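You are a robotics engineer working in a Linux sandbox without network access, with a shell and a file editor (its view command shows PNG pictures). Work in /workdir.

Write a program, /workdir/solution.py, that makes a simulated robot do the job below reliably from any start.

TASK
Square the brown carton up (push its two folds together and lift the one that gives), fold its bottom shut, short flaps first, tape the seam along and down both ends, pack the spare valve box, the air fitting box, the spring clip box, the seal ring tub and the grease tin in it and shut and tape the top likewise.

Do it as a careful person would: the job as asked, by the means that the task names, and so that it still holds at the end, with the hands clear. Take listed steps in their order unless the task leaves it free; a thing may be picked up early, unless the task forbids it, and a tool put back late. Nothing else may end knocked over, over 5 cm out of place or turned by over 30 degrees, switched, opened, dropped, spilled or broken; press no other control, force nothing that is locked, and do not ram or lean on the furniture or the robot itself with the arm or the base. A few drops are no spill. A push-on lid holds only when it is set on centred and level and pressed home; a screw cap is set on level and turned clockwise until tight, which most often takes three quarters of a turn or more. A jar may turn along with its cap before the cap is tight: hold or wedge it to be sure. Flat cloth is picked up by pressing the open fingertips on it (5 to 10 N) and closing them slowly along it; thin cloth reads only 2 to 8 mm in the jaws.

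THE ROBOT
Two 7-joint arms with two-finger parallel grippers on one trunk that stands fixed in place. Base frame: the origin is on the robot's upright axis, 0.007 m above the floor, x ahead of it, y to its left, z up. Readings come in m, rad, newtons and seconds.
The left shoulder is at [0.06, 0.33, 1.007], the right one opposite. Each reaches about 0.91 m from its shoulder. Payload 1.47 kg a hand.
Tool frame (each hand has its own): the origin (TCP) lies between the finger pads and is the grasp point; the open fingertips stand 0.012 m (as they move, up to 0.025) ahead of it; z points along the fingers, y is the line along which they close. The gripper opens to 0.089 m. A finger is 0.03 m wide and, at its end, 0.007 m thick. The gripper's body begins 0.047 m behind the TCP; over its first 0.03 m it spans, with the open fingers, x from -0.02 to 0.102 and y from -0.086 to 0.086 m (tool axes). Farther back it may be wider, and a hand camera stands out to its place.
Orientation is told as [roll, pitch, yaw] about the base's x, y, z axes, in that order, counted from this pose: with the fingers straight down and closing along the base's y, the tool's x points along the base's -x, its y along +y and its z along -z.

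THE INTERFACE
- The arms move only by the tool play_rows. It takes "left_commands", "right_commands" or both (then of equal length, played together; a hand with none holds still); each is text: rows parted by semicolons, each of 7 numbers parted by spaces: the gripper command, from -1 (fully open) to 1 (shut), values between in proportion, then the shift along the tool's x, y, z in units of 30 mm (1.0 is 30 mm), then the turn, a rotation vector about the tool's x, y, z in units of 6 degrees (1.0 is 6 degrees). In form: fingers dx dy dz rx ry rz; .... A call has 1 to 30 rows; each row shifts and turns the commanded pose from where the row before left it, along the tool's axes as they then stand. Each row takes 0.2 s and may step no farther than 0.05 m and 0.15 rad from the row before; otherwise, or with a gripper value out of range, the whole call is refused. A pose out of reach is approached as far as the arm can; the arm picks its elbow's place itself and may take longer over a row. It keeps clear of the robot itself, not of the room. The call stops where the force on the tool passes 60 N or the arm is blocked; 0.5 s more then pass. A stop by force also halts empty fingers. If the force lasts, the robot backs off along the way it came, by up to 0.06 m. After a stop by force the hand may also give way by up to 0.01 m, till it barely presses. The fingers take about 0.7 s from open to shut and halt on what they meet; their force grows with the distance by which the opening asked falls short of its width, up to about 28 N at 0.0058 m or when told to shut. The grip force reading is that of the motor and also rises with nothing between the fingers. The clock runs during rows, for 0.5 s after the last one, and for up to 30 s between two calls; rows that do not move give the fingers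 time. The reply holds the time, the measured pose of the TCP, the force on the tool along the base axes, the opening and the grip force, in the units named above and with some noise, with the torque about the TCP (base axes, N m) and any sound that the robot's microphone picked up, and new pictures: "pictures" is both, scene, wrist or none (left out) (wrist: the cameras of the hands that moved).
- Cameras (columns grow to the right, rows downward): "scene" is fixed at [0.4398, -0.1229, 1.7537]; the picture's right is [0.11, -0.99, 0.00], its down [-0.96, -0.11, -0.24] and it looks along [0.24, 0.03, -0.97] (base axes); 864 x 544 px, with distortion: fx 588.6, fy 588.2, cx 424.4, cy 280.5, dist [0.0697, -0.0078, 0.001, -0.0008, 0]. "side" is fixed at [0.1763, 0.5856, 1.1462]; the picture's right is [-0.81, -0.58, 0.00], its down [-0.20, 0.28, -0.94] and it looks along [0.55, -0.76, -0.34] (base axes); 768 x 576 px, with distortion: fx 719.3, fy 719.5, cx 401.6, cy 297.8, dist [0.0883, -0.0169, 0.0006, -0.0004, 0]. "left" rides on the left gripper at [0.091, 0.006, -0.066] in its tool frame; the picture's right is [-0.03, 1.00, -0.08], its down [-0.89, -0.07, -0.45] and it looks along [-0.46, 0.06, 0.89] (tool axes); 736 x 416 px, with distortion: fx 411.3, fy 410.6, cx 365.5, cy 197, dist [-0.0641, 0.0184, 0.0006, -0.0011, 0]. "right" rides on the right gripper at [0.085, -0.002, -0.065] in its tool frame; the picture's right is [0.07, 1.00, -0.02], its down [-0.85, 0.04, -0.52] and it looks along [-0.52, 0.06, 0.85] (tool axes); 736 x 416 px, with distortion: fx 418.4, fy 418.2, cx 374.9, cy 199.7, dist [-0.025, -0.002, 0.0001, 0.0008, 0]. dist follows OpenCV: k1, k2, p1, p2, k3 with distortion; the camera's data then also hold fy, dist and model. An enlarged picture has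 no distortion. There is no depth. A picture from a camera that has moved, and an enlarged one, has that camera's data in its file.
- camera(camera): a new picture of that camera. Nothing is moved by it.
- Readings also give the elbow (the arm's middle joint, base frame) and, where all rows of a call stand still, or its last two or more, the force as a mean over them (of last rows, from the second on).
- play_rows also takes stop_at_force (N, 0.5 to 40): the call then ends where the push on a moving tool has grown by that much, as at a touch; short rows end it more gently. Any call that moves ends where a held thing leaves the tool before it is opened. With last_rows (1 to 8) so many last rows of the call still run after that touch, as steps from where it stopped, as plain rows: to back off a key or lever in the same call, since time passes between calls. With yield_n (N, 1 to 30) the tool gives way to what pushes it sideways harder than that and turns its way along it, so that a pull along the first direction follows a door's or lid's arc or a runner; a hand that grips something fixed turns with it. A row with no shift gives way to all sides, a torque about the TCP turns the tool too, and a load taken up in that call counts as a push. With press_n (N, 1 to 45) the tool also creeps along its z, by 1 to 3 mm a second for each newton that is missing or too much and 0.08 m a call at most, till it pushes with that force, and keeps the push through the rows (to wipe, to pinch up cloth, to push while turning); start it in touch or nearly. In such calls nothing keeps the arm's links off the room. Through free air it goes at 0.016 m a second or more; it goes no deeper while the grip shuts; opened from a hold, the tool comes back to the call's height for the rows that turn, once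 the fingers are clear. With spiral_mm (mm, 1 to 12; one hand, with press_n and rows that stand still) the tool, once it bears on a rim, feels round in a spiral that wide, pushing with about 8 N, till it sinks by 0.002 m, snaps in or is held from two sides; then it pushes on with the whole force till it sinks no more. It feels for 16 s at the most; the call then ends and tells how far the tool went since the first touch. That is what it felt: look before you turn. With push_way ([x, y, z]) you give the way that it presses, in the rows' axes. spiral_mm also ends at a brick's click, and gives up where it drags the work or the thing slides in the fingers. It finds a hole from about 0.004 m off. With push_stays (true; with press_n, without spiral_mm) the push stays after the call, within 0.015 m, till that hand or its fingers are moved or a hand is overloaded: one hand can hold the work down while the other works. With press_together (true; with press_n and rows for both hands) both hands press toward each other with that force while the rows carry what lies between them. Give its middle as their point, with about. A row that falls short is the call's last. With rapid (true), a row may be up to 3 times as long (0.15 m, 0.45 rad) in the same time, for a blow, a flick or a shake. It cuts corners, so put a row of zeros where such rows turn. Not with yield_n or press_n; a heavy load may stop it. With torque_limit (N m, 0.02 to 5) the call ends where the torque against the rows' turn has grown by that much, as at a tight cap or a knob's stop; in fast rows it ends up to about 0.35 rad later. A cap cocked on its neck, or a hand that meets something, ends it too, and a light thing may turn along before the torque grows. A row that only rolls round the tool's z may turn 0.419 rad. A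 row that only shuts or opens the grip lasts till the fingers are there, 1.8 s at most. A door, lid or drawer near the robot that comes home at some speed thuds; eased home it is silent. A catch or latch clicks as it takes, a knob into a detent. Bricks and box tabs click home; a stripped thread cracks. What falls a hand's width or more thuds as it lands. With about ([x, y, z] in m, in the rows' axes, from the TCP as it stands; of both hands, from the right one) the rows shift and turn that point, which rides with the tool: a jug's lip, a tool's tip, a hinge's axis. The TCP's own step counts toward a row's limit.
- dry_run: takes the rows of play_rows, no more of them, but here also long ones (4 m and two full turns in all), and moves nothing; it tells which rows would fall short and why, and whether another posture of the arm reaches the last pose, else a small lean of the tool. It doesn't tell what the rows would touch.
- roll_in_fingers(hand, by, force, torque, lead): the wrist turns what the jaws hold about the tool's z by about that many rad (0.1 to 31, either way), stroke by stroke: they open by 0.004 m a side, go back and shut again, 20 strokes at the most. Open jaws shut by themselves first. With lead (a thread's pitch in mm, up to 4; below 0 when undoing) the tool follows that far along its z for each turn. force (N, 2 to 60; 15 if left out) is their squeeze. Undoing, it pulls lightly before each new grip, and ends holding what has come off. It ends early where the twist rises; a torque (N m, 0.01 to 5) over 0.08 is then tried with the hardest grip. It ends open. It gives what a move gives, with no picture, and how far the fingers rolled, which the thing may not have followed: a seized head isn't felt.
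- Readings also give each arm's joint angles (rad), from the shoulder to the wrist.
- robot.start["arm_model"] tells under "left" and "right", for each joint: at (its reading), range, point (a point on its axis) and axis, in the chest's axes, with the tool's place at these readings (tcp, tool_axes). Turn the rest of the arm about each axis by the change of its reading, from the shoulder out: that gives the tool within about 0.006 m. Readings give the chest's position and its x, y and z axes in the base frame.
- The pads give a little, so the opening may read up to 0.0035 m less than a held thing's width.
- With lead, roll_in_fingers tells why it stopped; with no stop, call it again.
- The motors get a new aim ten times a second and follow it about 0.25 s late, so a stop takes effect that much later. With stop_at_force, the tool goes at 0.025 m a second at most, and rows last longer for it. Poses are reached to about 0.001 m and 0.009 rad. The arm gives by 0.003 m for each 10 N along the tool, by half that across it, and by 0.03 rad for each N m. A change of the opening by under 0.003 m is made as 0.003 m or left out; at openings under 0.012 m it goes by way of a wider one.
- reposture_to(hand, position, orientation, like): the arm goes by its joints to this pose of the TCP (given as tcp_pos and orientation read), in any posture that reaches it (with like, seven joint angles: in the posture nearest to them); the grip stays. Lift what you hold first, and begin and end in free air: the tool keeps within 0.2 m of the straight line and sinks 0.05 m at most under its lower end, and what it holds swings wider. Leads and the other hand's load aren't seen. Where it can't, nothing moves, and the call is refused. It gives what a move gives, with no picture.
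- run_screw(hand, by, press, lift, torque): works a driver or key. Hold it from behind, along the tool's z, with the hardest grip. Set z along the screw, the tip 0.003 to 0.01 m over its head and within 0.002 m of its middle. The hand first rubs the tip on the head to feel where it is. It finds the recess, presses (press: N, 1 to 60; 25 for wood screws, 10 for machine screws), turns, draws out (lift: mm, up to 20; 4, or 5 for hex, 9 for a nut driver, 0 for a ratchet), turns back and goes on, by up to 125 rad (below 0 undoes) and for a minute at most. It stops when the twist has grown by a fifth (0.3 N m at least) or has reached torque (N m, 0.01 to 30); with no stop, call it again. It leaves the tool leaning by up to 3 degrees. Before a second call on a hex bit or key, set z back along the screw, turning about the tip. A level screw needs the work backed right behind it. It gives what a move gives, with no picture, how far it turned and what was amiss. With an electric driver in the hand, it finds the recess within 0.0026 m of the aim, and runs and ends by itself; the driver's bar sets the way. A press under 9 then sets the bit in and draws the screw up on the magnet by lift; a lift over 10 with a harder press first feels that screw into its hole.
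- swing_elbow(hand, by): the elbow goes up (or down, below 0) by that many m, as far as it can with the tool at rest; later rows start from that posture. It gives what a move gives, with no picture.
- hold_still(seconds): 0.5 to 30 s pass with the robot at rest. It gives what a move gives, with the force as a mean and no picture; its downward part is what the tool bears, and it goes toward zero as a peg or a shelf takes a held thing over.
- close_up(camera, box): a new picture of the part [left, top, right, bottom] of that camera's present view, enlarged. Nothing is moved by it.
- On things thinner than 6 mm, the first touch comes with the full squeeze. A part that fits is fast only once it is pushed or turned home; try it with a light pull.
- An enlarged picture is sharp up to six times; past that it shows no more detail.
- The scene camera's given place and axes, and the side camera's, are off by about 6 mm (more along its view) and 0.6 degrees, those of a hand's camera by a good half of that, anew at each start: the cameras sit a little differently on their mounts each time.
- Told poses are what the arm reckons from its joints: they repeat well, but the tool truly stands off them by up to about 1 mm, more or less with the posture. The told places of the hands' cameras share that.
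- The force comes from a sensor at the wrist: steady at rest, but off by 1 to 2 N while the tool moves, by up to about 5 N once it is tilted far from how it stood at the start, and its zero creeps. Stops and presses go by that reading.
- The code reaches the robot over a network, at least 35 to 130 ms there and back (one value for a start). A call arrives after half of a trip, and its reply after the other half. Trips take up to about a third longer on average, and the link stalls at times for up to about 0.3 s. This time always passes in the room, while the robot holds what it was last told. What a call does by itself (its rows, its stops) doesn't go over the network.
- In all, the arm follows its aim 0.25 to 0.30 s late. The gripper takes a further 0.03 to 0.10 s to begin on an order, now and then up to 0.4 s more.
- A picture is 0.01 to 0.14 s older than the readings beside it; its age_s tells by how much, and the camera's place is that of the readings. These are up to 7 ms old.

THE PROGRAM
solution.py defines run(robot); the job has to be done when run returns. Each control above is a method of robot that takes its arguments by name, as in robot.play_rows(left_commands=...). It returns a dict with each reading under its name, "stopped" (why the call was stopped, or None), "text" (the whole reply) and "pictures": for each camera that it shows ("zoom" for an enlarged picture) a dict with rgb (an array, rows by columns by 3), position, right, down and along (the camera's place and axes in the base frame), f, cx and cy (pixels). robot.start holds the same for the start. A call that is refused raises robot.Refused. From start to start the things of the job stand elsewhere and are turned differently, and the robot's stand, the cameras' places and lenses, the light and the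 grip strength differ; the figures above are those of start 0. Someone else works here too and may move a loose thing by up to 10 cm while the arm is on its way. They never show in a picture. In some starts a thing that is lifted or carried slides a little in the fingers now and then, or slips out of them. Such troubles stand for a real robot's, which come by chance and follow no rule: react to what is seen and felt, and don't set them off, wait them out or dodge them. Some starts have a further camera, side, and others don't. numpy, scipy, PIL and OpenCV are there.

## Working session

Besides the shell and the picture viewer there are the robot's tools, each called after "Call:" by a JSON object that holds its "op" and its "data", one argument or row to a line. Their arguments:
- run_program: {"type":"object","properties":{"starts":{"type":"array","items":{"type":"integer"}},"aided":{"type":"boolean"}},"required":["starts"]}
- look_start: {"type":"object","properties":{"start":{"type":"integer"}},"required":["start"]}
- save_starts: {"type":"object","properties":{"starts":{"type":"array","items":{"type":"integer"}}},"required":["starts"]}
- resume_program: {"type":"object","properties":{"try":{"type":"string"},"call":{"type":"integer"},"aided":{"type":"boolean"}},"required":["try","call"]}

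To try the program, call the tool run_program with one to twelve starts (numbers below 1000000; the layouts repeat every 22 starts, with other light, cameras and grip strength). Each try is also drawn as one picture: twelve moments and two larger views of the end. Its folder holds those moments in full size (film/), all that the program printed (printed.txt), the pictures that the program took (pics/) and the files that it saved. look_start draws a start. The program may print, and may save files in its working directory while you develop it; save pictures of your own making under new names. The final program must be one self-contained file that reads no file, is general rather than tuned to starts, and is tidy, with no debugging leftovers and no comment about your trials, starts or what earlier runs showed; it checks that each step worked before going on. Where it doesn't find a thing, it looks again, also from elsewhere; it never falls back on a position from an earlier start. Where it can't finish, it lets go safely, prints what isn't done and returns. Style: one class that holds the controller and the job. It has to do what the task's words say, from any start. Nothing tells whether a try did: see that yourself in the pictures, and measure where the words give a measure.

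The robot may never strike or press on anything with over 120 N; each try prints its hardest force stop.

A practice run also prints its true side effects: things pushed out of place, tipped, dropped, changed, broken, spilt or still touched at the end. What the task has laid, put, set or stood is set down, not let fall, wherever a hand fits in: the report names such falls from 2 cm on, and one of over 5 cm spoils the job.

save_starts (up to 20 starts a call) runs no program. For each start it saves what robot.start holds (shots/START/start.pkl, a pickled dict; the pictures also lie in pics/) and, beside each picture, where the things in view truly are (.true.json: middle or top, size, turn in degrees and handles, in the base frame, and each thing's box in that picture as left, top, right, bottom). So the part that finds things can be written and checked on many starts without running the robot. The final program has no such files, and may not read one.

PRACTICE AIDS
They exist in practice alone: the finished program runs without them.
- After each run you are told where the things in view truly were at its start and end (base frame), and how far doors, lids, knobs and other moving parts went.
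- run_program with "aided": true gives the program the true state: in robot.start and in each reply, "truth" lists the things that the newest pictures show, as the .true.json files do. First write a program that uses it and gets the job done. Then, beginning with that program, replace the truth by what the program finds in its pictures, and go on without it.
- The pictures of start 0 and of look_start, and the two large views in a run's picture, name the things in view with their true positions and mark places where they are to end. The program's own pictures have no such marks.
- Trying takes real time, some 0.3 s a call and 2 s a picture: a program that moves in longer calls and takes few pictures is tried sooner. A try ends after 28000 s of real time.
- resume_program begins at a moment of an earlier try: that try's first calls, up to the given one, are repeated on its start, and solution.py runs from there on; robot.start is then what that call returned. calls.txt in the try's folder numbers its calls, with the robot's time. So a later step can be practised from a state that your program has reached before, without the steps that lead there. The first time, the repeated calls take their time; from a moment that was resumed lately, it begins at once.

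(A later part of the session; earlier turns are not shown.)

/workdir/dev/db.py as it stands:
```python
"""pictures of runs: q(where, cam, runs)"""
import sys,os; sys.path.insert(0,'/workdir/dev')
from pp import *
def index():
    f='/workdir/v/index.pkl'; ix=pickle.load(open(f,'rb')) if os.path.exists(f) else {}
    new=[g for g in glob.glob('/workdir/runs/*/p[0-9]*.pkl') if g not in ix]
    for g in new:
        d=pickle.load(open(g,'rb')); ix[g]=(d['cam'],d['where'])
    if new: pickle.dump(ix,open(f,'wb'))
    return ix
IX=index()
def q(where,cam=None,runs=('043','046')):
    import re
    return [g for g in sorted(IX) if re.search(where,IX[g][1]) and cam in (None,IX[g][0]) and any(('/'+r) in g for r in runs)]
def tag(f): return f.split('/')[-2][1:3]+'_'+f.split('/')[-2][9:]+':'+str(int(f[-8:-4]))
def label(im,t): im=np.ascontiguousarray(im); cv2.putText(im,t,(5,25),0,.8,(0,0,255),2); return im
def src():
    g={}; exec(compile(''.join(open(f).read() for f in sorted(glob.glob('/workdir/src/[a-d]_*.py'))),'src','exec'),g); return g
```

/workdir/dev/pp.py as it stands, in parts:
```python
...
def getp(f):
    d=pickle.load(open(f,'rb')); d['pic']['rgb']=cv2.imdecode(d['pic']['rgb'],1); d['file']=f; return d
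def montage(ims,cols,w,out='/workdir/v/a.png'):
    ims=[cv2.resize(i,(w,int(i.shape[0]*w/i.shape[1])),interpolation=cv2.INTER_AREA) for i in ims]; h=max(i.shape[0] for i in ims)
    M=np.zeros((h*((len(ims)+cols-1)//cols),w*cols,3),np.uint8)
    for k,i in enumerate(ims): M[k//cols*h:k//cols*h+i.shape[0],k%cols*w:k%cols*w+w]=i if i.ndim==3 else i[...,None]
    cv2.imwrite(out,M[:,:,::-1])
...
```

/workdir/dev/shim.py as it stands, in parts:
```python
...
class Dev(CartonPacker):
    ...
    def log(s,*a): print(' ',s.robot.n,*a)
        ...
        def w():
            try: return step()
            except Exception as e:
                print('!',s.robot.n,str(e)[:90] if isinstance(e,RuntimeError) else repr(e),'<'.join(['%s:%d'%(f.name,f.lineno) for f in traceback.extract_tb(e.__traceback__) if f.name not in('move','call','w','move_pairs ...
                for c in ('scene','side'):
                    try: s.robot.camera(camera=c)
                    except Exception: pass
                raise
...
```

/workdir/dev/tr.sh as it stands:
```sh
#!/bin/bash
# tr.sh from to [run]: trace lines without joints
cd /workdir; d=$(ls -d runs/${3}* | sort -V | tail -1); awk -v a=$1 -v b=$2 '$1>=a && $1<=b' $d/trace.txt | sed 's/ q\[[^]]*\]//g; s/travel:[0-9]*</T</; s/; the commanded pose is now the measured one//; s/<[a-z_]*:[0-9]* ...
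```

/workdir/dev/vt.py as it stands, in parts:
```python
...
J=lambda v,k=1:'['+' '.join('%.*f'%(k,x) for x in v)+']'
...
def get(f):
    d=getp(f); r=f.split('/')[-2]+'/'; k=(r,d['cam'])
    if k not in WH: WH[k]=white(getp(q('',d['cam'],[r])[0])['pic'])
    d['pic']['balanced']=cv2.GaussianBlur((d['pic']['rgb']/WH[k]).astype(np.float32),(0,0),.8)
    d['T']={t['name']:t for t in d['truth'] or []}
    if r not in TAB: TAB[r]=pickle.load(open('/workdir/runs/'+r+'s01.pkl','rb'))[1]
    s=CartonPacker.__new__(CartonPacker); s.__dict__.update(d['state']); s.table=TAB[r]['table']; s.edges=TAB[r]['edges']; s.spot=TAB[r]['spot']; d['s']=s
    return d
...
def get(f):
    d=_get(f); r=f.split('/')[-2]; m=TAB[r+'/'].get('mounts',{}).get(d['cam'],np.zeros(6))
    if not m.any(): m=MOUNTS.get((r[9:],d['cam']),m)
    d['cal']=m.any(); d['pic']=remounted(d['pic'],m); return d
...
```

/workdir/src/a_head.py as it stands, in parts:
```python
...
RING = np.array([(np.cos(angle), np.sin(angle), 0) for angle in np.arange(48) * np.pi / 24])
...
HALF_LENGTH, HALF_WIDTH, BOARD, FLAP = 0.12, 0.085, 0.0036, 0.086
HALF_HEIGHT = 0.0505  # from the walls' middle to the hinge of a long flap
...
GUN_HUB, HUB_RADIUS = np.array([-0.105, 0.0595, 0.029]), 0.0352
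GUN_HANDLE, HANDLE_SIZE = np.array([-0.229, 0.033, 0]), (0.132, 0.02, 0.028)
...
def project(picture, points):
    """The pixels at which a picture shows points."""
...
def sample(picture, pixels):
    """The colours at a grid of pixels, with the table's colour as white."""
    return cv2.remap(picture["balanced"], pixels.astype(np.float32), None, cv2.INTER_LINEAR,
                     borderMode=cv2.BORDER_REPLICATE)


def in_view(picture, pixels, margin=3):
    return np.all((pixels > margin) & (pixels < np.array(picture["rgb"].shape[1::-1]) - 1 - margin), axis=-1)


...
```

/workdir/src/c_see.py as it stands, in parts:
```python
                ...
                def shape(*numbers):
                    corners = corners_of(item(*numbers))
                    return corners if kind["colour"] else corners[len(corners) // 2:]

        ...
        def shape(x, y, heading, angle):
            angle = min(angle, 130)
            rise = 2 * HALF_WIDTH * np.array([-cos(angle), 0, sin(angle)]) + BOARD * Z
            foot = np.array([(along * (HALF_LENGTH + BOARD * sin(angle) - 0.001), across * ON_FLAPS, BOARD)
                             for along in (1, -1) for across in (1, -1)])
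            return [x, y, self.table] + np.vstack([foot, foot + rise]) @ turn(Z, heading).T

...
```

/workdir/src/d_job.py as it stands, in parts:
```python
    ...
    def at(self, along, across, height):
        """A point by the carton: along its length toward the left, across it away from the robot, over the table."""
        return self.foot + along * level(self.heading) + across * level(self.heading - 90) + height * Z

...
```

View /workdir/v/a.png

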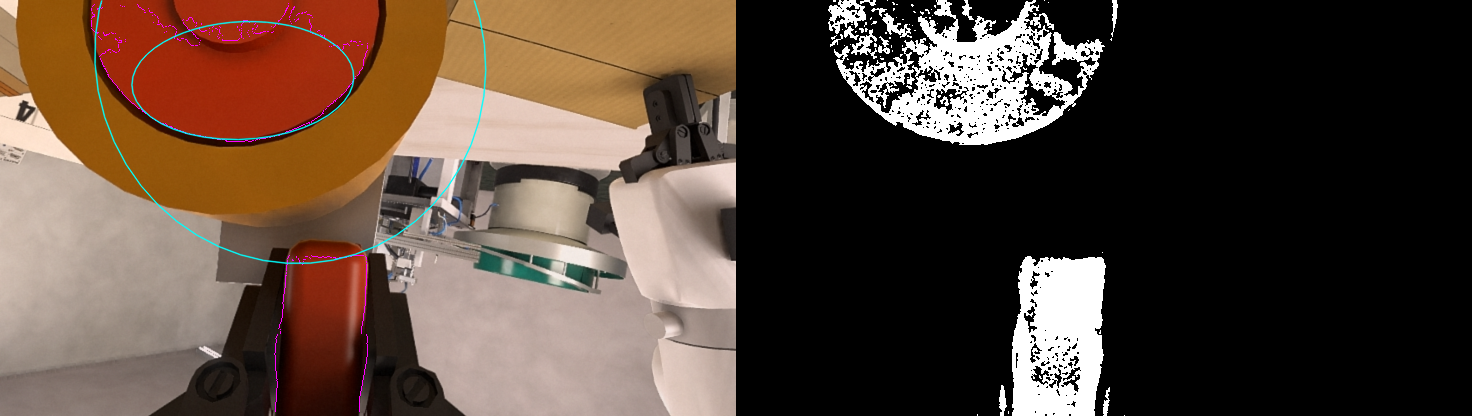

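```bash
cd /workdir && cat > dev/t24.py <<'E'
import sys; sys.path.insert(0,'dev')
from vt import *
from collections import defaultdict
S=defaultdict(list)
def hs(p,P,name,f):
    u=project(p,P)
    if not in_view(p,u).all(): return
    h=cv2.cvtColor(sample(p,u[None]),cv2.COLOR_RGB2HSV)[0]; S[name].append((np.median((h[:,0]+60)%360-60),np.median(h[:,1]),np.median(h[:,2]),tag(f)))
runs=sys.argv[1:]
for f in q('look_for_items|look_closely|look_for_gun|look_at_sleeve|look_at_seam|tape_is_laid',None,runs):
    if '050_start131' in f: continue
    d=get(f); s=d['s']; p=d['pic']; w=d['where']
    if d['cam']=='scene': continue
    if 'gun' in w.split('<')[0]:
        if s.gun_home is None: continue
        o,A=s.gun_home; hs(p,o+(GUN_HUB+.022*RING)@A.T,'hub',f); hs(p,o+(GUN_HUB+.044*RING)@A.T,'roll',f); hs(p,o+(GUN_HANDLE+np.outer(np.linspace(-.02,.05,20),X))@A.T,'handle',f)
    elif w.startswith(('look_for_items','look_closely:')):
        for n,it in s.items.items():
            if n in d['T']: it=dict(it,foot=np.array([*d['T'][n]['centre'][:2],s.table]))
            hs(p,it['foot']+it['size'][2]*Z+.017*RING,n,f)
    elif 'look_at_seam' in w or w.startswith('look_at_carton'): hs(p,np.array([s.at(a,b,s.middle+.052) for a in np.linspace(-.1,0,8) for b in (-.06,.06)]),'carton',f)
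    elif 'sleeve' in w and s.foot is not None and d['cam']=='right': hs(p,s.at(0,0,0)+.05*RING,'carton',f)
for n,v in S.items():
    v=[x for x in v if x[2]>.35]; A=np.array([x[:3] for x in v]); P=[0,1,3,50,97,99,100]; print('%-16s'%n,len(A),'hue',J(np.percentile(A[:,0],P),0),'sat',J(np.percentile(A[:,1],P),2))
E
python3 dev/t24.py 048 049 050 051
```

```text
spare valve box  441 hue [65 215 216 219 226 228 228] sat [0.00 0.28 0.29 0.47 0.70 0.74 0.83]
spring clip box  501 hue [64 138 139 152 171 183 225] sat [0.01 0.13 0.14 0.29 0.49 0.55 0.70]
seal ring tub    647 hue [42 152 185 211 241 242 260] sat [0.01 0.02 0.02 0.07 0.13 0.15 0.19]
air fitting box  586 hue [42 42 43 48 56 64 69] sat [0.04 0.21 0.23 0.64 0.82 0.85 0.94]
grease tin       629 hue [-28 -27 -17 -0 5 5 6] sat [0.21 0.21 0.25 0.63 0.75 0.77 0.83]
carton           277 hue [24 25 25 33 41 41 42] sat [0.29 0.29 0.30 0.35 0.47 0.48 0.49]
hub              226 hue [-9 -8 -6 2 185 222 229] sat [0.00 0.00 0.00 0.62 0.76 0.79 0.79]
roll             214 hue [0 20 25 31 196 222 225] sat [0.00 0.00 0.01 0.63 0.78 0.82 0.82]
handle           181 hue [-25 -12 -7 3 64 79 83] sat [0.00 0.00 0.00 0.61 0.75 0.77 0.82]
```

```bash
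cd /workdir && python3 - <<'E'
import glob,re,numpy as np
ng=0;ni=0
for d in sorted(glob.glob('/workdir/runs/04[89]*')+glob.glob('/workdir/runs/05*')):
    L=open(d+'/trace.txt').read().splitlines(); log=open(d+'/log.txt').read()
    for m in re.finditer(r'! (\d+) what the (\w+) hand held has slipped out (\S+)',log):
        n=int(m[1]); i=n-1
        while not re.match(r'fingers:\d+<(grip|take_gun)',L[i].split()[2]): i-=1
        print(d[-12:],m[2],m[3][:34],'t since grip',int(L[n-2].split()[1])-int(L[i].split()[1]),'..',int(L[n-1].split()[1])-int(L[i].split()[1]),re.findall(m[2][0]+r' p(\[.*?\])',L[n-1]),re.findall('stopped.{12}',L[n-1]))
    out=[]
    for i,l in enumerate(L):
        if l.split()[2].startswith('measure_gun'):
            j=i+3; seg=[]
            while j<len(L) and not L[j].split()[2].startswith(('lay_strip','scene')): seg.append(L[j]); j+=1
            out.append(''.join(('S' if 'snap' in x else '')+(str(x.count('rip')-x.count('strip')) if 'on_seam' in x else '') for x in seg))
    if any(o.count('0')>1 or 'S' in o for o in out): print('    ',d[-12:],out)
E
dev/tr.sh 300 312 051_start138 | cut -c1-90
```

```text
     048_start110 ['10011', '00011']
     048_start115 ['1011', 'S10002']
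     048_start118 ['1012', 'S1011']
     049_start111 ['1012', '10002']
049_start112 left put_in:1491<pack_item:1461<pack:14 t since grip 2 .. 3 ['[540 198 1012]'] ['stopped in row 5 (l']
     049_start112 ['1001000', '1001', '00001']
     049_start113 ['10011', '10011']
049_start114 right travel:484<lay_strip:1389<tape_sea t since grip 6 .. 8 ['[668 -394 1074]'] ['stopped (right hand']
049_start116 left pick:983<pack_item:1460<pack:1447 t since grip 0 .. 1 ['[746 194 872]'] ['stopped in row 3 (l']
     049_start116 ['1010000000S0', '1011', 'S1011']
     049_start117 ['10002', '10001']
     049_start119 ['1011', 'S1011']
     049_start120 ['1001', 'S100001', '10001']
     049_start121 ['1012', 'S1012']
     049_start122 ['112', '10011']
     049_start123 ['1011', '10002']
     049_start124 ['10100000000', '1012', 'S1012']
     050_start125 ['112', 'S112']
     050_start127 ['112', 'S012']
     050_start129 ['012', 'S011']
050_start130 left pick:987<put_aside:956<<genexpr>:9 t since grip 0 .. 1 ['[586 104 856]'] []
050_start134 left pick:987<put_aside:956<<genexpr>:9 t since grip 0 .. 1 ['[663 -14 873]'] ['stopped in row 3 (l']
050_start134 left put_in:1501<pack_item:1471<pack:14 t since grip 1 .. 3 ['[683 189 1040]'] ['stopped in row 5 (l']
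     050_start134 ['012', 'S012']
051_start128 left park:1024<put_aside:967<<genexpr>: t since grip 1 .. 4 ['[748 218 870]'] ['stopped in row 7 (l']
051_start128 left put_in:1532<pack_item:1502<pack:14 t since grip 1 .. 3 ['[549 191 1042]'] ['stopped in row 5 (l']
     051_start129 ['112', 'S012']
     051_start131 ['012', '000000']
051_start132 left pick:997<pack_item:1501<pack:1488 t since grip 0 .. 2 ['[666 224 860]'] ['stopped in row 3 (l']
     051_start132 ['112', 'S112']
     051_start133 ['011', 'S011']
300 565 fingers:474 l p[730 120 796] F[0.8 -0.9 -1.0] o39.1/0 
301 566 fingers:474 l p[730 120 796] F[0.8 0.0 -1.2] o45.1/0 
302 568 fingers:474 l p[730 120 796] F[0.9 -0.2 -1.2] o38.9/3 
303 569 fingers:474 l p[730 120 796] F[1.0 -0.1 -1.3] o45.6/0 
304 570 fingers:474 l p[730 120 796] F[0.9 -0.2 -1.3] o38.9/5 
305 571 fingers:474 l p[730 120 796] F[1.0 -0.2 -1.3] o45.6/0 
306 572 fingers:474 l p[730 120 796] F[1.0 0.1 -1.4] o38.9/11 
307 574 pick:997 l p[730 120 866] F[1.0 -0.1 -3.1] o38.9/10 
308 576 put_in:1532 l p[658 120 1034] F[0.2 -0.2 -2.9] o38.9/11 
309 578 put_in:1533 l p[615 -96 1033] F[0.6 -0.5 -3.5] o38.9/10 
310 580 put_in:1534 l p[578 -77 860] F[1.1 0.0 -3.6] o38.9/10 
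311 583 set_down:1017 l p[578 -76 804] F[0.3 -0.4 -3.4] o38.9/11  TOUCH
312 584 fingers:474 l p[578 -77 804] F[0.5 -0.1 -1.5] o47.3/0 
```

```bash
cd /workdir && for s in 132 135; do awk '/measure_gun/{f=1} f{print} /lay_strip:1442/{f=0}' runs/051_start$s/trace.txt | sed 's/ q\[[^]]*\]//g; s/<tape_seam[^ ]*//; s/ l p.*o0.[0-9]\/[0-9]*//' | grep -v "hold_seam\|measure\|1442"| cut -c1-140; done; grep -h snap runs/051*/trace.txt | awk '{print $3}' | sort | uniq -c; python3 - <<'E'
import sys; sys.path.insert(0,'dev')
from vt import *
fs=q('tape_is_laid',None,['051_start132'])
montage([label(getp(f)['pic']['rgb'],tag(f)) for f in fs],3,640)
E
```

```text
194 381 lay_strip:1433 r p[759 -198 1083] F[-2.7 -2.2 -4.4] o21.9/28 
195 382 roll_on_wall:1397<lay_strip:1434 r p[744 -189 1083] F[-1.7 -2.1 -4.3] o21.9/28 
196 383 roll:1425<roll_on_wall:1402<lay_strip:1434 r p[735 -183 1083] F[-1.2 -2.4 -4.3] o21.9/28 
197 384 roll:1425<roll_on_wall:1402<lay_strip:1434 r p[727 -180 1084] F[2.8 -5.0 -4.1] o21.9/28 heard: rip
198 385 roll:1425<roll_on_wall:1402<lay_strip:1434 r p[725 -179 1085] F[4.1 -5.3 -4.4] o22.5/28 
199 388 roll:1425<lay_strip:1435 r p[696 -158 1146] F[-2.0 -2.1 -2.7] o21.9/28 heard: rip
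200 390 roll:1425<roll_on_seam:1415<lay_strip:1436 r p[690 -154 1146] F[-1.4 -1.9 4.0] o21.9/28 heard: rip
201 391 roll:1425<roll_on_seam:1415<lay_strip:1436 r p[661 -136 1146] F[-1.4 -2.6 4.4] o21.9/28 heard: rip
202 393 roll:1425<roll_on_seam:1415<lay_strip:1436 r p[618 -109 1146] F[-1.4 -2.4 3.4] o21.9/27 heard: rip, rip
423 832 lay_strip:1433 r p[757 -185 1000] F[-1.6 -1.6 -5.7] o21.9/28 
424 834 roll_on_wall:1397<lay_strip:1434 r p[742 -175 999] F[-1.9 -1.5 -5.5] o21.9/29 
425 835 roll:1425<roll_on_wall:1402<lay_strip:1434 r p[732 -170 998] F[-1.0 -2.1 -5.7] o21.9/28 heard: rip
426 836 roll:1425<roll_on_wall:1402<lay_strip:1434 r p[725 -167 1000] F[3.6 -4.8 -6.1] o21.9/28 
427 840 roll:1425<lay_strip:1435 r p[694 -145 1062] F[-1.8 -1.7 -2.9] o21.9/27 heard: snap, rip
428 840 roll:1425<roll_on_seam:1415<lay_strip:1436 r p[688 -142 1062] F[-0.7 -2.1 4.1] o21.9/28 heard: rip
429 842 roll:1425<roll_on_seam:1415<lay_strip:1436 r p[658 -125 1062] F[-0.7 -2.0 3.1] o21.9/28 heard: rip
430 844 roll:1425<roll_on_seam:1415<lay_strip:1436 r p[615 -99 1062] F[-1.0 -1.9 2.7] o21.9/28 heard: rip, rip
207 396 lay_strip:1433 r p[794 -137 1098] F[0.9 0.3 -4.2] o22.0/28 
208 398 roll_on_wall:1397<lay_strip:1434 r p[779 -127 1098] F[0.9 0.1 -4.0] o22.0/28 
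209 398 roll:1425<roll_on_wall:1402<lay_strip:1434 r p[769 -122 1098] F[2.1 -0.8 -4.1] o22.0/27 
210 399 roll:1425<roll_on_wall:1402<lay_strip:1434 r p[762 -118 1098] F[5.1 -2.1 -4.0] o22.0/28 heard: rip
211 400 roll:1425<roll_on_wall:1402<lay_strip:1434 r p[759 -117 1098] F[6.3 -2.8 -4.3] o22.4/28 
212 403 roll:1425<lay_strip:1435 r p[731 -98 1160] F[1.1 0.2 -3.5] o22.0/28 heard: rip
213 404 roll:1425<roll_on_seam:1415<lay_strip:1436 r p[723 -94 1160] F[1.6 0.1 2.8] o22.0/28 heard: rip
214 406 roll:1425<roll_on_seam:1415<lay_strip:1436 r p[693 -77 1160] F[1.9 -0.2 4.2] o22.0/28 heard: rip
215 408 roll:1425<roll_on_seam:1415<lay_strip:1436 r p[651 -51 1160] F[1.7 -0.4 4.2] o22.0/28 heard: rip, rip
419 808 lay_strip:1433 r p[793 -133 1016] F[1.3 0.3 -4.2] o22.0/28 
420 809 roll_on_wall:1397<lay_strip:1434 r p[777 -123 1014] F[1.4 0.3 -3.9] o22.0/28 
421 810 roll:1425<roll_on_wall:1402<lay_strip:1434 r p[767 -118 1014] F[1.8 0.1 -4.2] o22.0/28 
422 811 roll:1425<roll_on_wall:1402<lay_strip:1434 r p[759 -115 1015] F[5.7 -1.4 -4.2] o22.0/28 heard: rip
423 812 roll:1425<roll_on_wall:1402<lay_strip:1434 r p[756 -114 1016] F[6.9 -1.9 -4.7] o22.4/28 
424 815 roll:1425<lay_strip:1435 r p[729 -97 1077] F[1.7 -0.2 -3.6] o22.0/28 heard: rip, rip
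425 816 roll:1425<roll_on_seam:1415<lay_strip:1436 r p[722 -91 1077] F[2.1 -0.1 2.8] o22.0/28 
426 818 roll:1425<roll_on_seam:1415<lay_strip:1436 r p[692 -76 1077] F[2.3 0.0 4.2] o22.0/28 heard: rip
427 820 roll:1425<roll_on_seam:1415<lay_strip:1436 r p[648 -51 1077] F[2.1 0.0 4.1] o22.0/28 heard: rip, rip
      2 roll:1425<lay_strip:1435<tape_seam:1468
     15 roll:1425<lay_strip:1452<tape_seam:1468
      1 roll:1425<roll_on_wall:1402<lay_strip:1434
      7 roll:1425<roll_on_wall:1402<lay_strip:1447
```

View /workdir/v/a.png

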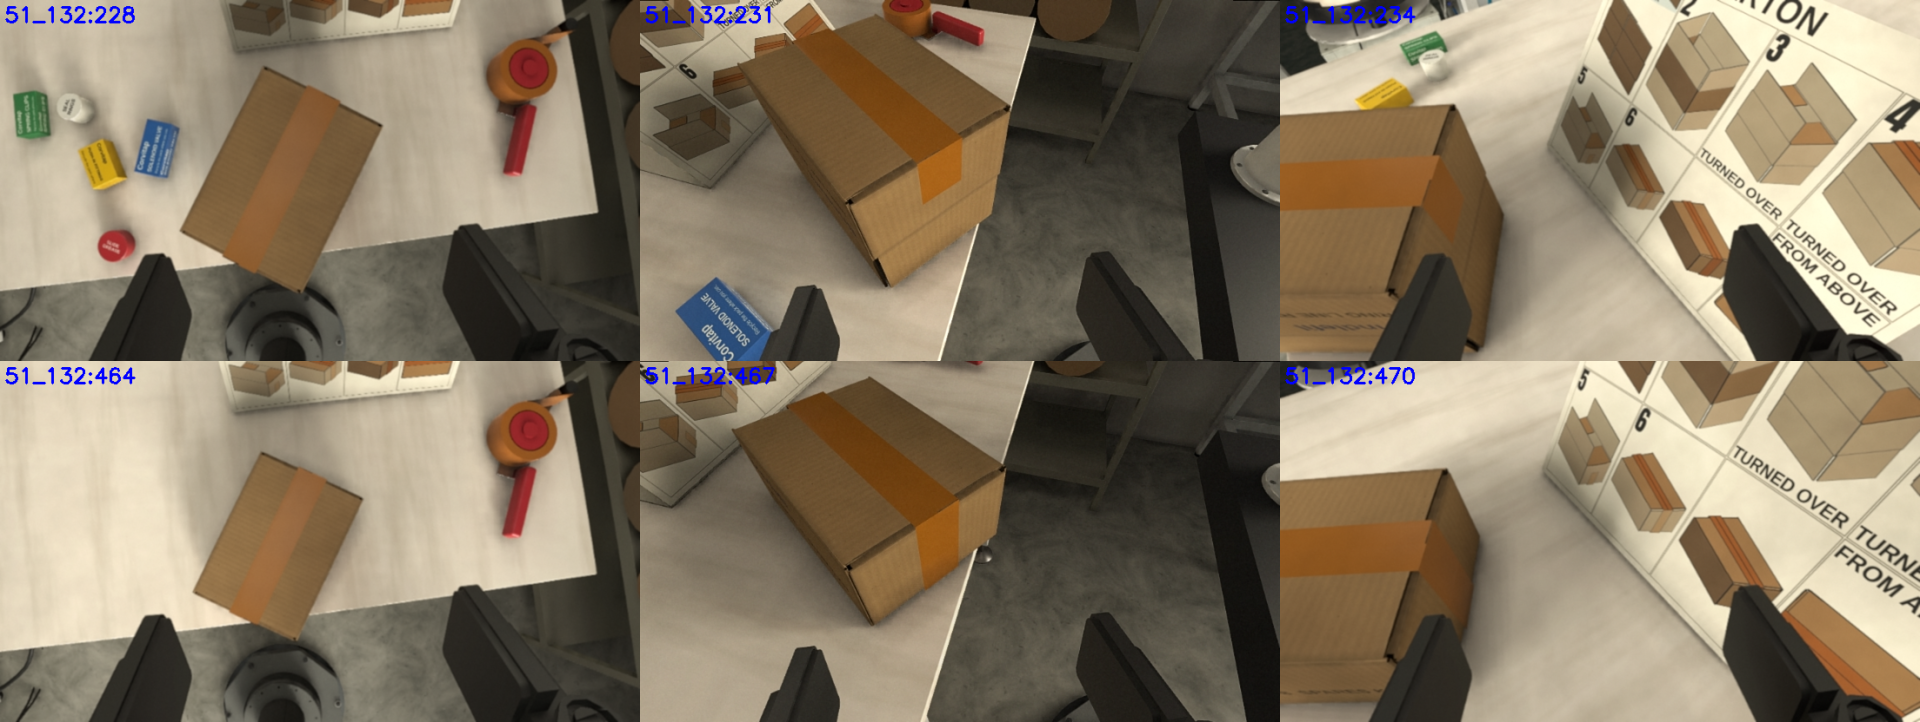

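```bash
cd /workdir && cat > dev/t25.py <<'E'
import sys; sys.path.insert(0,'dev')
from vt import *
rows={}
for r in sys.argv[1:]:
  for f in q('^tape_is_laid',None,[r]):
    d=get(f); s=d['s']; p=d['pic']; end=1 if d['cam']=='left' else -1; top=s.middle+HALF_HEIGHT+BOARD/2
    P=np.array([[s.at(end*(HALF_LENGTH+BOARD),a,top-dn) for a in np.arange(-.032,.032,.0005)] for dn in np.arange(-.01,.115,.0005)])
    c=sample(p,project(p,P)); ch=np.log(c[...,0]+.01)-np.log(c[...,2]+.01); ref=np.median(ch[50:90,40:90]); card=np.median(ch[50:90,:8])
    im=cv2.applyColorMap(np.clip((ch-card)/(ref-card)*150+20,0,255).astype(np.uint8),cv2.COLORMAP_TURBO)[...,::-1].copy()
    for k in range(0,101,20): im[20+2*k,:12]=255
    cv2.putText(im,tag(f)[3:],(2,14),0,.45,(255,255,255),1)
    rows.setdefault((s.middle<.1,end),[]).append(im)
n=max(map(len,rows.values())); montage([i for k in sorted(rows) for i in rows[k]+[0*im]*(n-len(rows[k]))],n,im.shape[1])
E
python3 dev/t25.py 051
```

```text
(no output)
```

View /workdir/v/a.png

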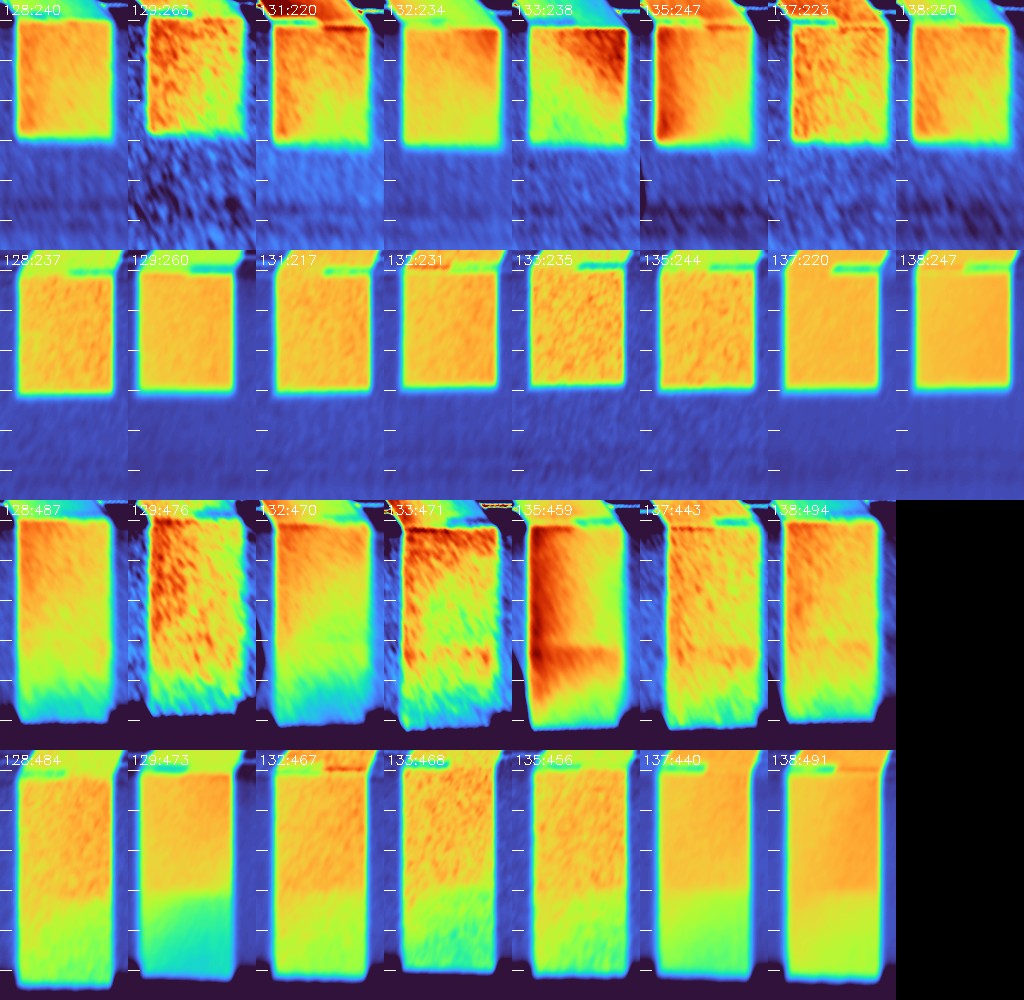

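```bash
cd /workdir && wc -l src/*.py && cat src/a_head.py
```

```text
  308 src/a_head.py
  216 src/b_ctl.py
  281 src/c_see.py
  804 src/d_job.py
    4 src/e_run.py
 1613 total
"""Squares up a carton, shuts and tapes its bottom, packs five items, and shuts and tapes its top.

Lengths are in metres and angles in degrees. A pose is a pair: position and rotation matrix. A heading is a
level direction, counted from the base's x axis.
"""
import itertools

import cv2
import numpy as np
from scipy.optimize import least_squares
from scipy.spatial import KDTree
from scipy.spatial.transform import Rotation

X, Y, Z = np.eye(3)
DOWN = np.diag([-1.0, 1.0, -1.0])
RING = np.array([(np.cos(angle), np.sin(angle), 0) for angle in np.arange(48) * np.pi / 24])
HANDS = ("left", "right")

# The robot.
OPEN = 0.0888
STIFFNESS = 1150.0  # N/m at the tool
TIP = np.array([0, 0, 0.024])  # the end of the shut fingers, in the tool frame
LENS = np.array([0.088, 0, -0.066])
PITCHES = (10, 25, 40)  # at which the left hand can take an item from the table
POSTURE_PIN = [0.19, 0.87, 1.08, 1.91, -1.95, 1.31, 0.54]
POSTURE_TAPE = [-0.73, 0.6, 0.9, 1.3, 0.46, 1.1, 1.87]
POSTURE_TIP = {"left": [0.45, 0.46, -0.33, 2.03, 2.11, 1.19, -2.25],
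               "right": [0.16, 0.8, -0.72, 1.69, 1.83, 1.86, -2.08]}

# The carton: half its inside length and width, its board and flaps, and the height of its walls' middle
# over the table in each of the three ways in which it rests.
HALF_LENGTH, HALF_WIDTH, BOARD, FLAP = 0.12, 0.085, 0.0036, 0.086
HALF_HEIGHT = 0.0505  # from the walls' middle to the hinge of a long flap
SHORT_DROP = 0.004  # how much lower the short flaps are hinged
ON_SIDE, ON_FLAPS, ON_BOTTOM = 0.0886, 0.1365, 0.0525
ACROSS, ASKEW = 90, 150  # headings of its length: for work from both ends, and for folding, packing and taping

# The tape gun's frame: the origin is the roller's middle, x points from the handle toward the roller, and z is
# up while the gun lies on its side.
GUN_HALF_WIDTH = 0.029
GUN_GRIP, GUN_PITCH = np.array([-0.190, 0.033, 0.002]), 38
GUN_MIDDLE = np.array([-0.1415, 0.0505, 0])
GUN_HUB, HUB_RADIUS = np.array([-0.105, 0.0595, 0.029]), 0.0352
GUN_HANDLE, HANDLE_SIZE = np.array([-0.229, 0.033, 0]), (0.132, 0.02, 0.028)
GUN_PARTS = (-0.105, 0.06, 0.11, 0.11), (-0.15, 0.033, 0.3, 0.022), (-0.08, 0.012, 0.19, 0.05)  # x, y, length, width
ROLLER = 0.0115
GUN_GIVE = 0.0014  # m/N by which the wrist gives to a push on the roller square to the handle

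# Colours: a range of hues and the least saturation, in a picture that is balanced to show the table white.
BROWN, RED = ((15, 43), 0.22), ((-25, 14), 0.18)
YELLOW, GREEN, BLUE = ((38, 70), 0.15), ((100, 190), 0.11), ((200, 245), 0.25)

# The items in the order of packing. size: usual length, width and height. slot: where it is set down, along and
# across the carton. turn, pitch: how the hand stands there. lead: how far ahead of its middle it is gripped.
# sweep: how far along and at what pitch the fingers then push it over to the wall, where they do not fit when open.
ITEMS = {
    "spare valve box": dict(size=(0.095, 0.046, 0.038), round=False, colour=BLUE,
                            slot=(0.059, -0.002), turn=0, pitch=4, lead=0.018, sweep=(0.049, 3)),
    "spring clip box": dict(size=(0.080, 0.044, 0.030), round=False, colour=GREEN,
                            slot=(-0.047, -0.002), turn=0, pitch=18, lead=-0.018, sweep=(-0.049, 22)),
    "seal ring tub": dict(size=(0.050, 0.050, 0.040), round=True, colour=None,
                          slot=(0.011, 0.007), turn=47, pitch=19, lead=0, sweep=None),
    "air fitting box": dict(size=(0.075, 0.050, 0.034), round=False, colour=YELLOW,
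                            slot=(-0.064, 0.032), turn=34, pitch=30, lead=-0.012, sweep=None),
    "grease tin": dict(size=(0.052, 0.052, 0.032), round=True, colour=RED,
                       slot=(0.074, 0.015), turn=-33, pitch=-14, lead=0, sweep=None),
}


def unit(vector):
    return np.asarray(vector, float) / np.linalg.norm(vector)


def sin(angle):
    return np.sin(np.radians(angle))


def cos(angle):
    return np.cos(np.radians(angle))


def wrap(angle):
    return (angle + 180) % 360 - 180


def level(heading):
    return np.array([cos(heading), sin(heading), 0])


def heading_of(vector):
    return np.degrees(np.arctan2(vector[1], vector[0]))


def turn(axis, angle):
    return Rotation.from_rotvec(unit(axis) * np.radians(angle)).as_matrix()


def tool(heading, pitch=0, roll=0):
    """Fingers down and the camera toward heading; pitch swings the fingers that way, roll to the left of it."""
    return turn(Z, heading) @ turn(X, roll) @ turn(Y, -pitch) @ np.diag([1.0, -1.0, -1.0])


def placed(point, rotation, spot=TIP):
    """The pose that brings a spot of the tool to a point."""
    return point - rotation @ spot, rotation


def shifted(pose, by):
    return pose[0] + by, pose[1]


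def resting(hand):
    """The pose in which an arm is up and out of the way, and its camera overlooks its side of the table."""
    return np.array([0.52, 0.24 if hand == "left" else -0.47, 1.27]), tool(0, 37)


def grip_on_gun(x=0, y=0, z=0, sag=0):
    """The hand's pose in the gun's frame, after the gun has slid, and has sagged about the fingertips."""
    return placed(GUN_GRIP + [x, y, z] + tool(0, GUN_PITCH) @ TIP, tool(0, GUN_PITCH + sag))


def viewing(point, heading, slant, distance):
    """The pose in which a hand's camera looks at a point from a distance; slant counts from straight down."""
    return placed(point + distance * (cos(slant) * Z - sin(slant) * level(heading)), tool(heading, slant + 31), LENS)


def touching(point, normal, rotation):
    """The pose in which the shut fingers just touch a surface at a point."""
    way = -rotation.T @ normal
    corner = np.append(np.clip(4 * way[:2], -1, 1) * [0.010, 0.002], TIP[2] - 0.005)
    return placed(point, rotation, corner + 0.005 * way)


def distance_to(thing, points):
    """How far points are from an upright box or cylinder."""
    local = (np.atleast_2d(points) - thing["foot"]) @ turn(Z, thing["heading"])
    half = np.array(thing["size"][:2]) / 2
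    if thing["round"]:
        aside = np.linalg.norm(local[:, :2], axis=1) - half[0]
    else:
        beyond = np.abs(local[:, :2]) - half
        aside = np.linalg.norm(np.maximum(beyond, 0), axis=1) + np.minimum(beyond.max(axis=1), 0)
    return np.maximum(aside, local[:, 2] - thing["size"][2])


def outline_of(thing):
    """Points round the foot of an upright box or cylinder."""
    points = RING if thing["round"] else RING / np.abs(RING).max(axis=1, keepdims=True)
    return thing["foot"] + (points * thing["size"] / 2) @ turn(Z, thing["heading"]).T


def hand_points(pose, opening):
    """The outermost points of a hand: fingers, knuckles, body, camera and wrist."""
    spots = []
    for side in (1, -1):
        for x in (-0.0155, 0, 0.0155):
            spots += [(x, side * (opening / 2 + 0.0065), 0.022), (x, side * (opening / 2 + 0.0125), 0.008),
                      (x, side * opening / 2, 0.022)]
        spots += [(0, side * (0.054 + 0.38 * opening), -0.055), (-0.056, side * 0.017, -0.082),
                  (0.11, side * 0.021, -0.07), (0, side * 0.05, -0.16), (side * 0.05, 0, -0.16)]
    return pose[0] + np.array(spots) @ pose[1].T


def project(picture, points):
    """The pixels at which a picture shows points."""
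    axes = np.array([picture["right"], picture["down"], picture["along"]])
    local = (points - np.asarray(picture["position"])) @ axes.T
    x, y = local[..., 0] / local[..., 2], local[..., 1] / local[..., 2]
    k1, k2, p1, p2, k3 = picture.get("dist", np.zeros(5))
    r2 = x * x + y * y
    gain = 1 + r2 * (k1 + r2 * (k2 + r2 * k3))
    u = x * gain + 2 * p1 * x * y + p2 * (r2 + 2 * x * x)
    v = y * gain + p1 * (r2 + 2 * y * y) + 2 * p2 * x * y
    return np.stack([picture["f"] * u + picture["cx"], picture.get("fy", picture["f"]) * v + picture["cy"]], -1)


def rays(picture, pixels):
    """The directions in which a picture's pixels look."""
    lens = np.array([[picture["f"], 0, picture["cx"]], [0, picture.get("fy", picture["f"]), picture["cy"]], [0, 0, 1]])
    pixels = np.asarray(pixels, float).reshape(-1, 1, 2)
    flat = cv2.undistortPoints(pixels, lens, np.asarray(picture.get("dist", np.zeros(5)), float)).reshape(-1, 2)
    return flat @ np.array([picture["right"], picture["down"]]) + picture["along"]


def on_level(picture, pixels, height):
    """The points at a height that a picture shows at pixels."""
    ways = rays(picture, pixels)
    return picture["position"] + ways * (height - picture["position"][2]) / ways[:, 2:]


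def remounted(picture, error):
    """A picture with its camera shifted and turned (in rad) along its own axes."""
    axes = np.array([picture["right"], picture["down"], picture["along"]])
    right, down, along = Rotation.from_rotvec(error[3:]).as_matrix() @ axes
    return dict(picture, position=picture["position"] + error[:3] @ axes, right=right, down=down, along=along)


def mount_error(pictures):
    """The shift and turn of a camera with which its rays to the features that its pictures share come to meet."""
    sift, pairs = cv2.SIFT_create(contrastThreshold=0.015), {}
    features = [sift.detectAndCompute(cv2.cvtColor(picture["rgb"], cv2.COLOR_RGB2GRAY), None) for picture in pictures]
    for a, b in itertools.combinations(range(len(pictures)), 2):
        pixels = [(features[a][0][best.queryIdx].pt, features[b][0][best.trainIdx].pt)
                  for best, second in cv2.BFMatcher().knnMatch(features[a][1], features[b][1], 2)
                  if best.distance < 0.75 * second.distance]
        if pixels:
            pairs[a, b] = np.array(pixels) - 0.25  # SIFT tells its places a quarter of a pixel too far on
    spread = np.repeat([0.0035, 0.006], 3)

    def misses(error, slack):
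        views, terms = [remounted(picture, error) for picture in pictures], [0.3 * error / spread]
        for (a, b), pixels in pairs.items():
            base = unit(views[a]["position"] - views[b]["position"])
            ways = np.array([rays(views[a], pixels[:, 0]), rays(views[b], pixels[:, 1])])
            normals = np.cross(ways, base)
            gaps = views[a]["f"] * np.sum(normals[0] * ways[1], axis=1) / np.linalg.norm(normals, axis=(0, 2))
            terms.append(gaps / np.hypot(slack, gaps))
        return np.concatenate(terms)

    error = np.zeros(6)
    for slack in (6, 2, 0.7):
        error = least_squares(misses, error, args=(slack,), x_scale=spread).x
    return error


def sample(picture, pixels):
    """The colours at a grid of pixels, with the table's colour as white."""
    return cv2.remap(picture["balanced"], pixels.astype(np.float32), None, cv2.INTER_LINEAR,
                     borderMode=cv2.BORDER_REPLICATE)


def in_view(picture, pixels, margin=3):
    return np.all((pixels > margin) & (pixels < np.array(picture["rgb"].shape[1::-1]) - 1 - margin), axis=-1)


def coloured(colours, hues, saturation):
    """Which of a grid of colours lie in a range of hues and are saturated enough."""
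    hue, strength, value = cv2.split(cv2.cvtColor(colours, cv2.COLOR_RGB2HSV))
    return ((hue - hues[0]) % 360 < hues[1] - hues[0]) & (strength > saturation) & (strength * value > 0.05)


def patches(picture, hues, saturation):
    """The outlines of the patches of a colour, the largest first."""
    mask = cv2.morphologyEx(coloured(picture["balanced"], hues, saturation).astype(np.uint8), cv2.MORPH_CLOSE, None)
    cv2.drawContours(mask, cv2.findContours(mask, cv2.RETR_EXTERNAL, cv2.CHAIN_APPROX_NONE)[0], -1, 1, cv2.FILLED)
    mask = cv2.morphologyEx(mask, cv2.MORPH_OPEN, cv2.getStructuringElement(cv2.MORPH_ELLIPSE, (9, 9)))
    outlines = cv2.findContours(mask, cv2.RETR_EXTERNAL, cv2.CHAIN_APPROX_NONE)[0]
    return [sharpened(picture, outline[:, 0].astype(float), np.ptp)
            for outline in sorted(outlines, key=cv2.contourArea, reverse=True) if in_view(picture, outline).sum() > 45]


def sharpened(picture, outline, measure):
    """An outline, moved to where a measure of colour drops most steeply, and without the picture's border."""
    normals = (np.roll(outline, 3, axis=0) - np.roll(outline, -3, axis=0))[:, ::-1] * [1, -1]
    normals /= np.linalg.norm(normals, axis=1, keepdims=True) + 1e-9
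    lines = outline[:, None] + np.arange(-3, 2.1, 0.2)[:, None] * normals[:, None]
    inner, outer = (measure(sample(picture, lines + by * normals[:, None]), axis=2) for by in (-1, 1))
    return lines[np.arange(len(outline)), np.argmax(inner - outer, axis=1)][in_view(picture, outline)]


def corners_of(thing):
    """Points that span an upright box or cylinder."""
    foot = outline_of(thing) if thing["round"] else outline_of(thing)[6::12]
    return np.vstack([foot, foot + thing["size"][2] * Z])


def spread_of(picture, outline, height):
    """The middle, the length and width, and the heading of the rectangle round an outline at a height."""
    middle, sides, heading = cv2.minAreaRect(on_level(picture, outline, height)[:, :2].astype(np.float32))
    return middle, sorted(sides, reverse=True), heading + 90 * (sides[0] < sides[1])


def silhouette(picture, corners):
    """The polygon as which a picture, once rid of its distortion, shows a convex body."""
    pixels = project({**picture, "dist": np.zeros(5)}, corners)
    return pixels[cv2.convexHull(pixels.astype(np.float32), returnPoints=False)[:, 0]]


def fit_shape(sights, shape, guesses, spread):
    """Fits a convex body to outlines, each given with its picture.

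    shape turns numbers into the body's corners; they are sought about each of the guesses, give or take spread.
    Returns the best numbers, and the share of the body's silhouette that the first outline bears out.
    """
    sights = [(picture, project({**picture, "dist": np.zeros(5)}, picture["position"] + rays(picture, outline)))
              for picture, outline in sights if len(outline)]

    def misses(numbers, guess, slack):
        terms = [0.5 * (numbers - guess) / spread]
        for picture, outline in sights:
            polygon = silhouette(picture, shape(*numbers))
            normals = (np.roll(polygon, -1, axis=0) - polygon)[:, ::-1] * [1, -1]
            normals /= np.linalg.norm(normals, axis=1, keepdims=True)
            gaps = np.max(outline @ normals.T - np.sum(polygon * normals, axis=1), axis=1)
            terms.append(gaps / np.hypot(slack, gaps))
        return np.concatenate(terms)

    def fit(guess):
        numbers = np.array(guess, float)
        for slack in (25, 6, 1.5):
            numbers = least_squares(misses, numbers, args=(guess, slack), x_scale=spread, max_nfev=25).x
        polygon = silhouette(sights[0][0], shape(*numbers))
        rim = np.vstack([np.linspace(a, b, int(np.linalg.norm(b - a)) + 1)
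                         for a, b in zip(polygon, np.roll(polygon, 1, axis=0))])
        gaps = KDTree(sights[0][1]).query(rim)[0]
        return numbers, np.mean(np.exp(-(gaps / (2.5 + len(rim) / 500)) ** 2))

    return max(map(fit, guesses), key=lambda result: result[1]) if sights else (guesses[0], 0)
```

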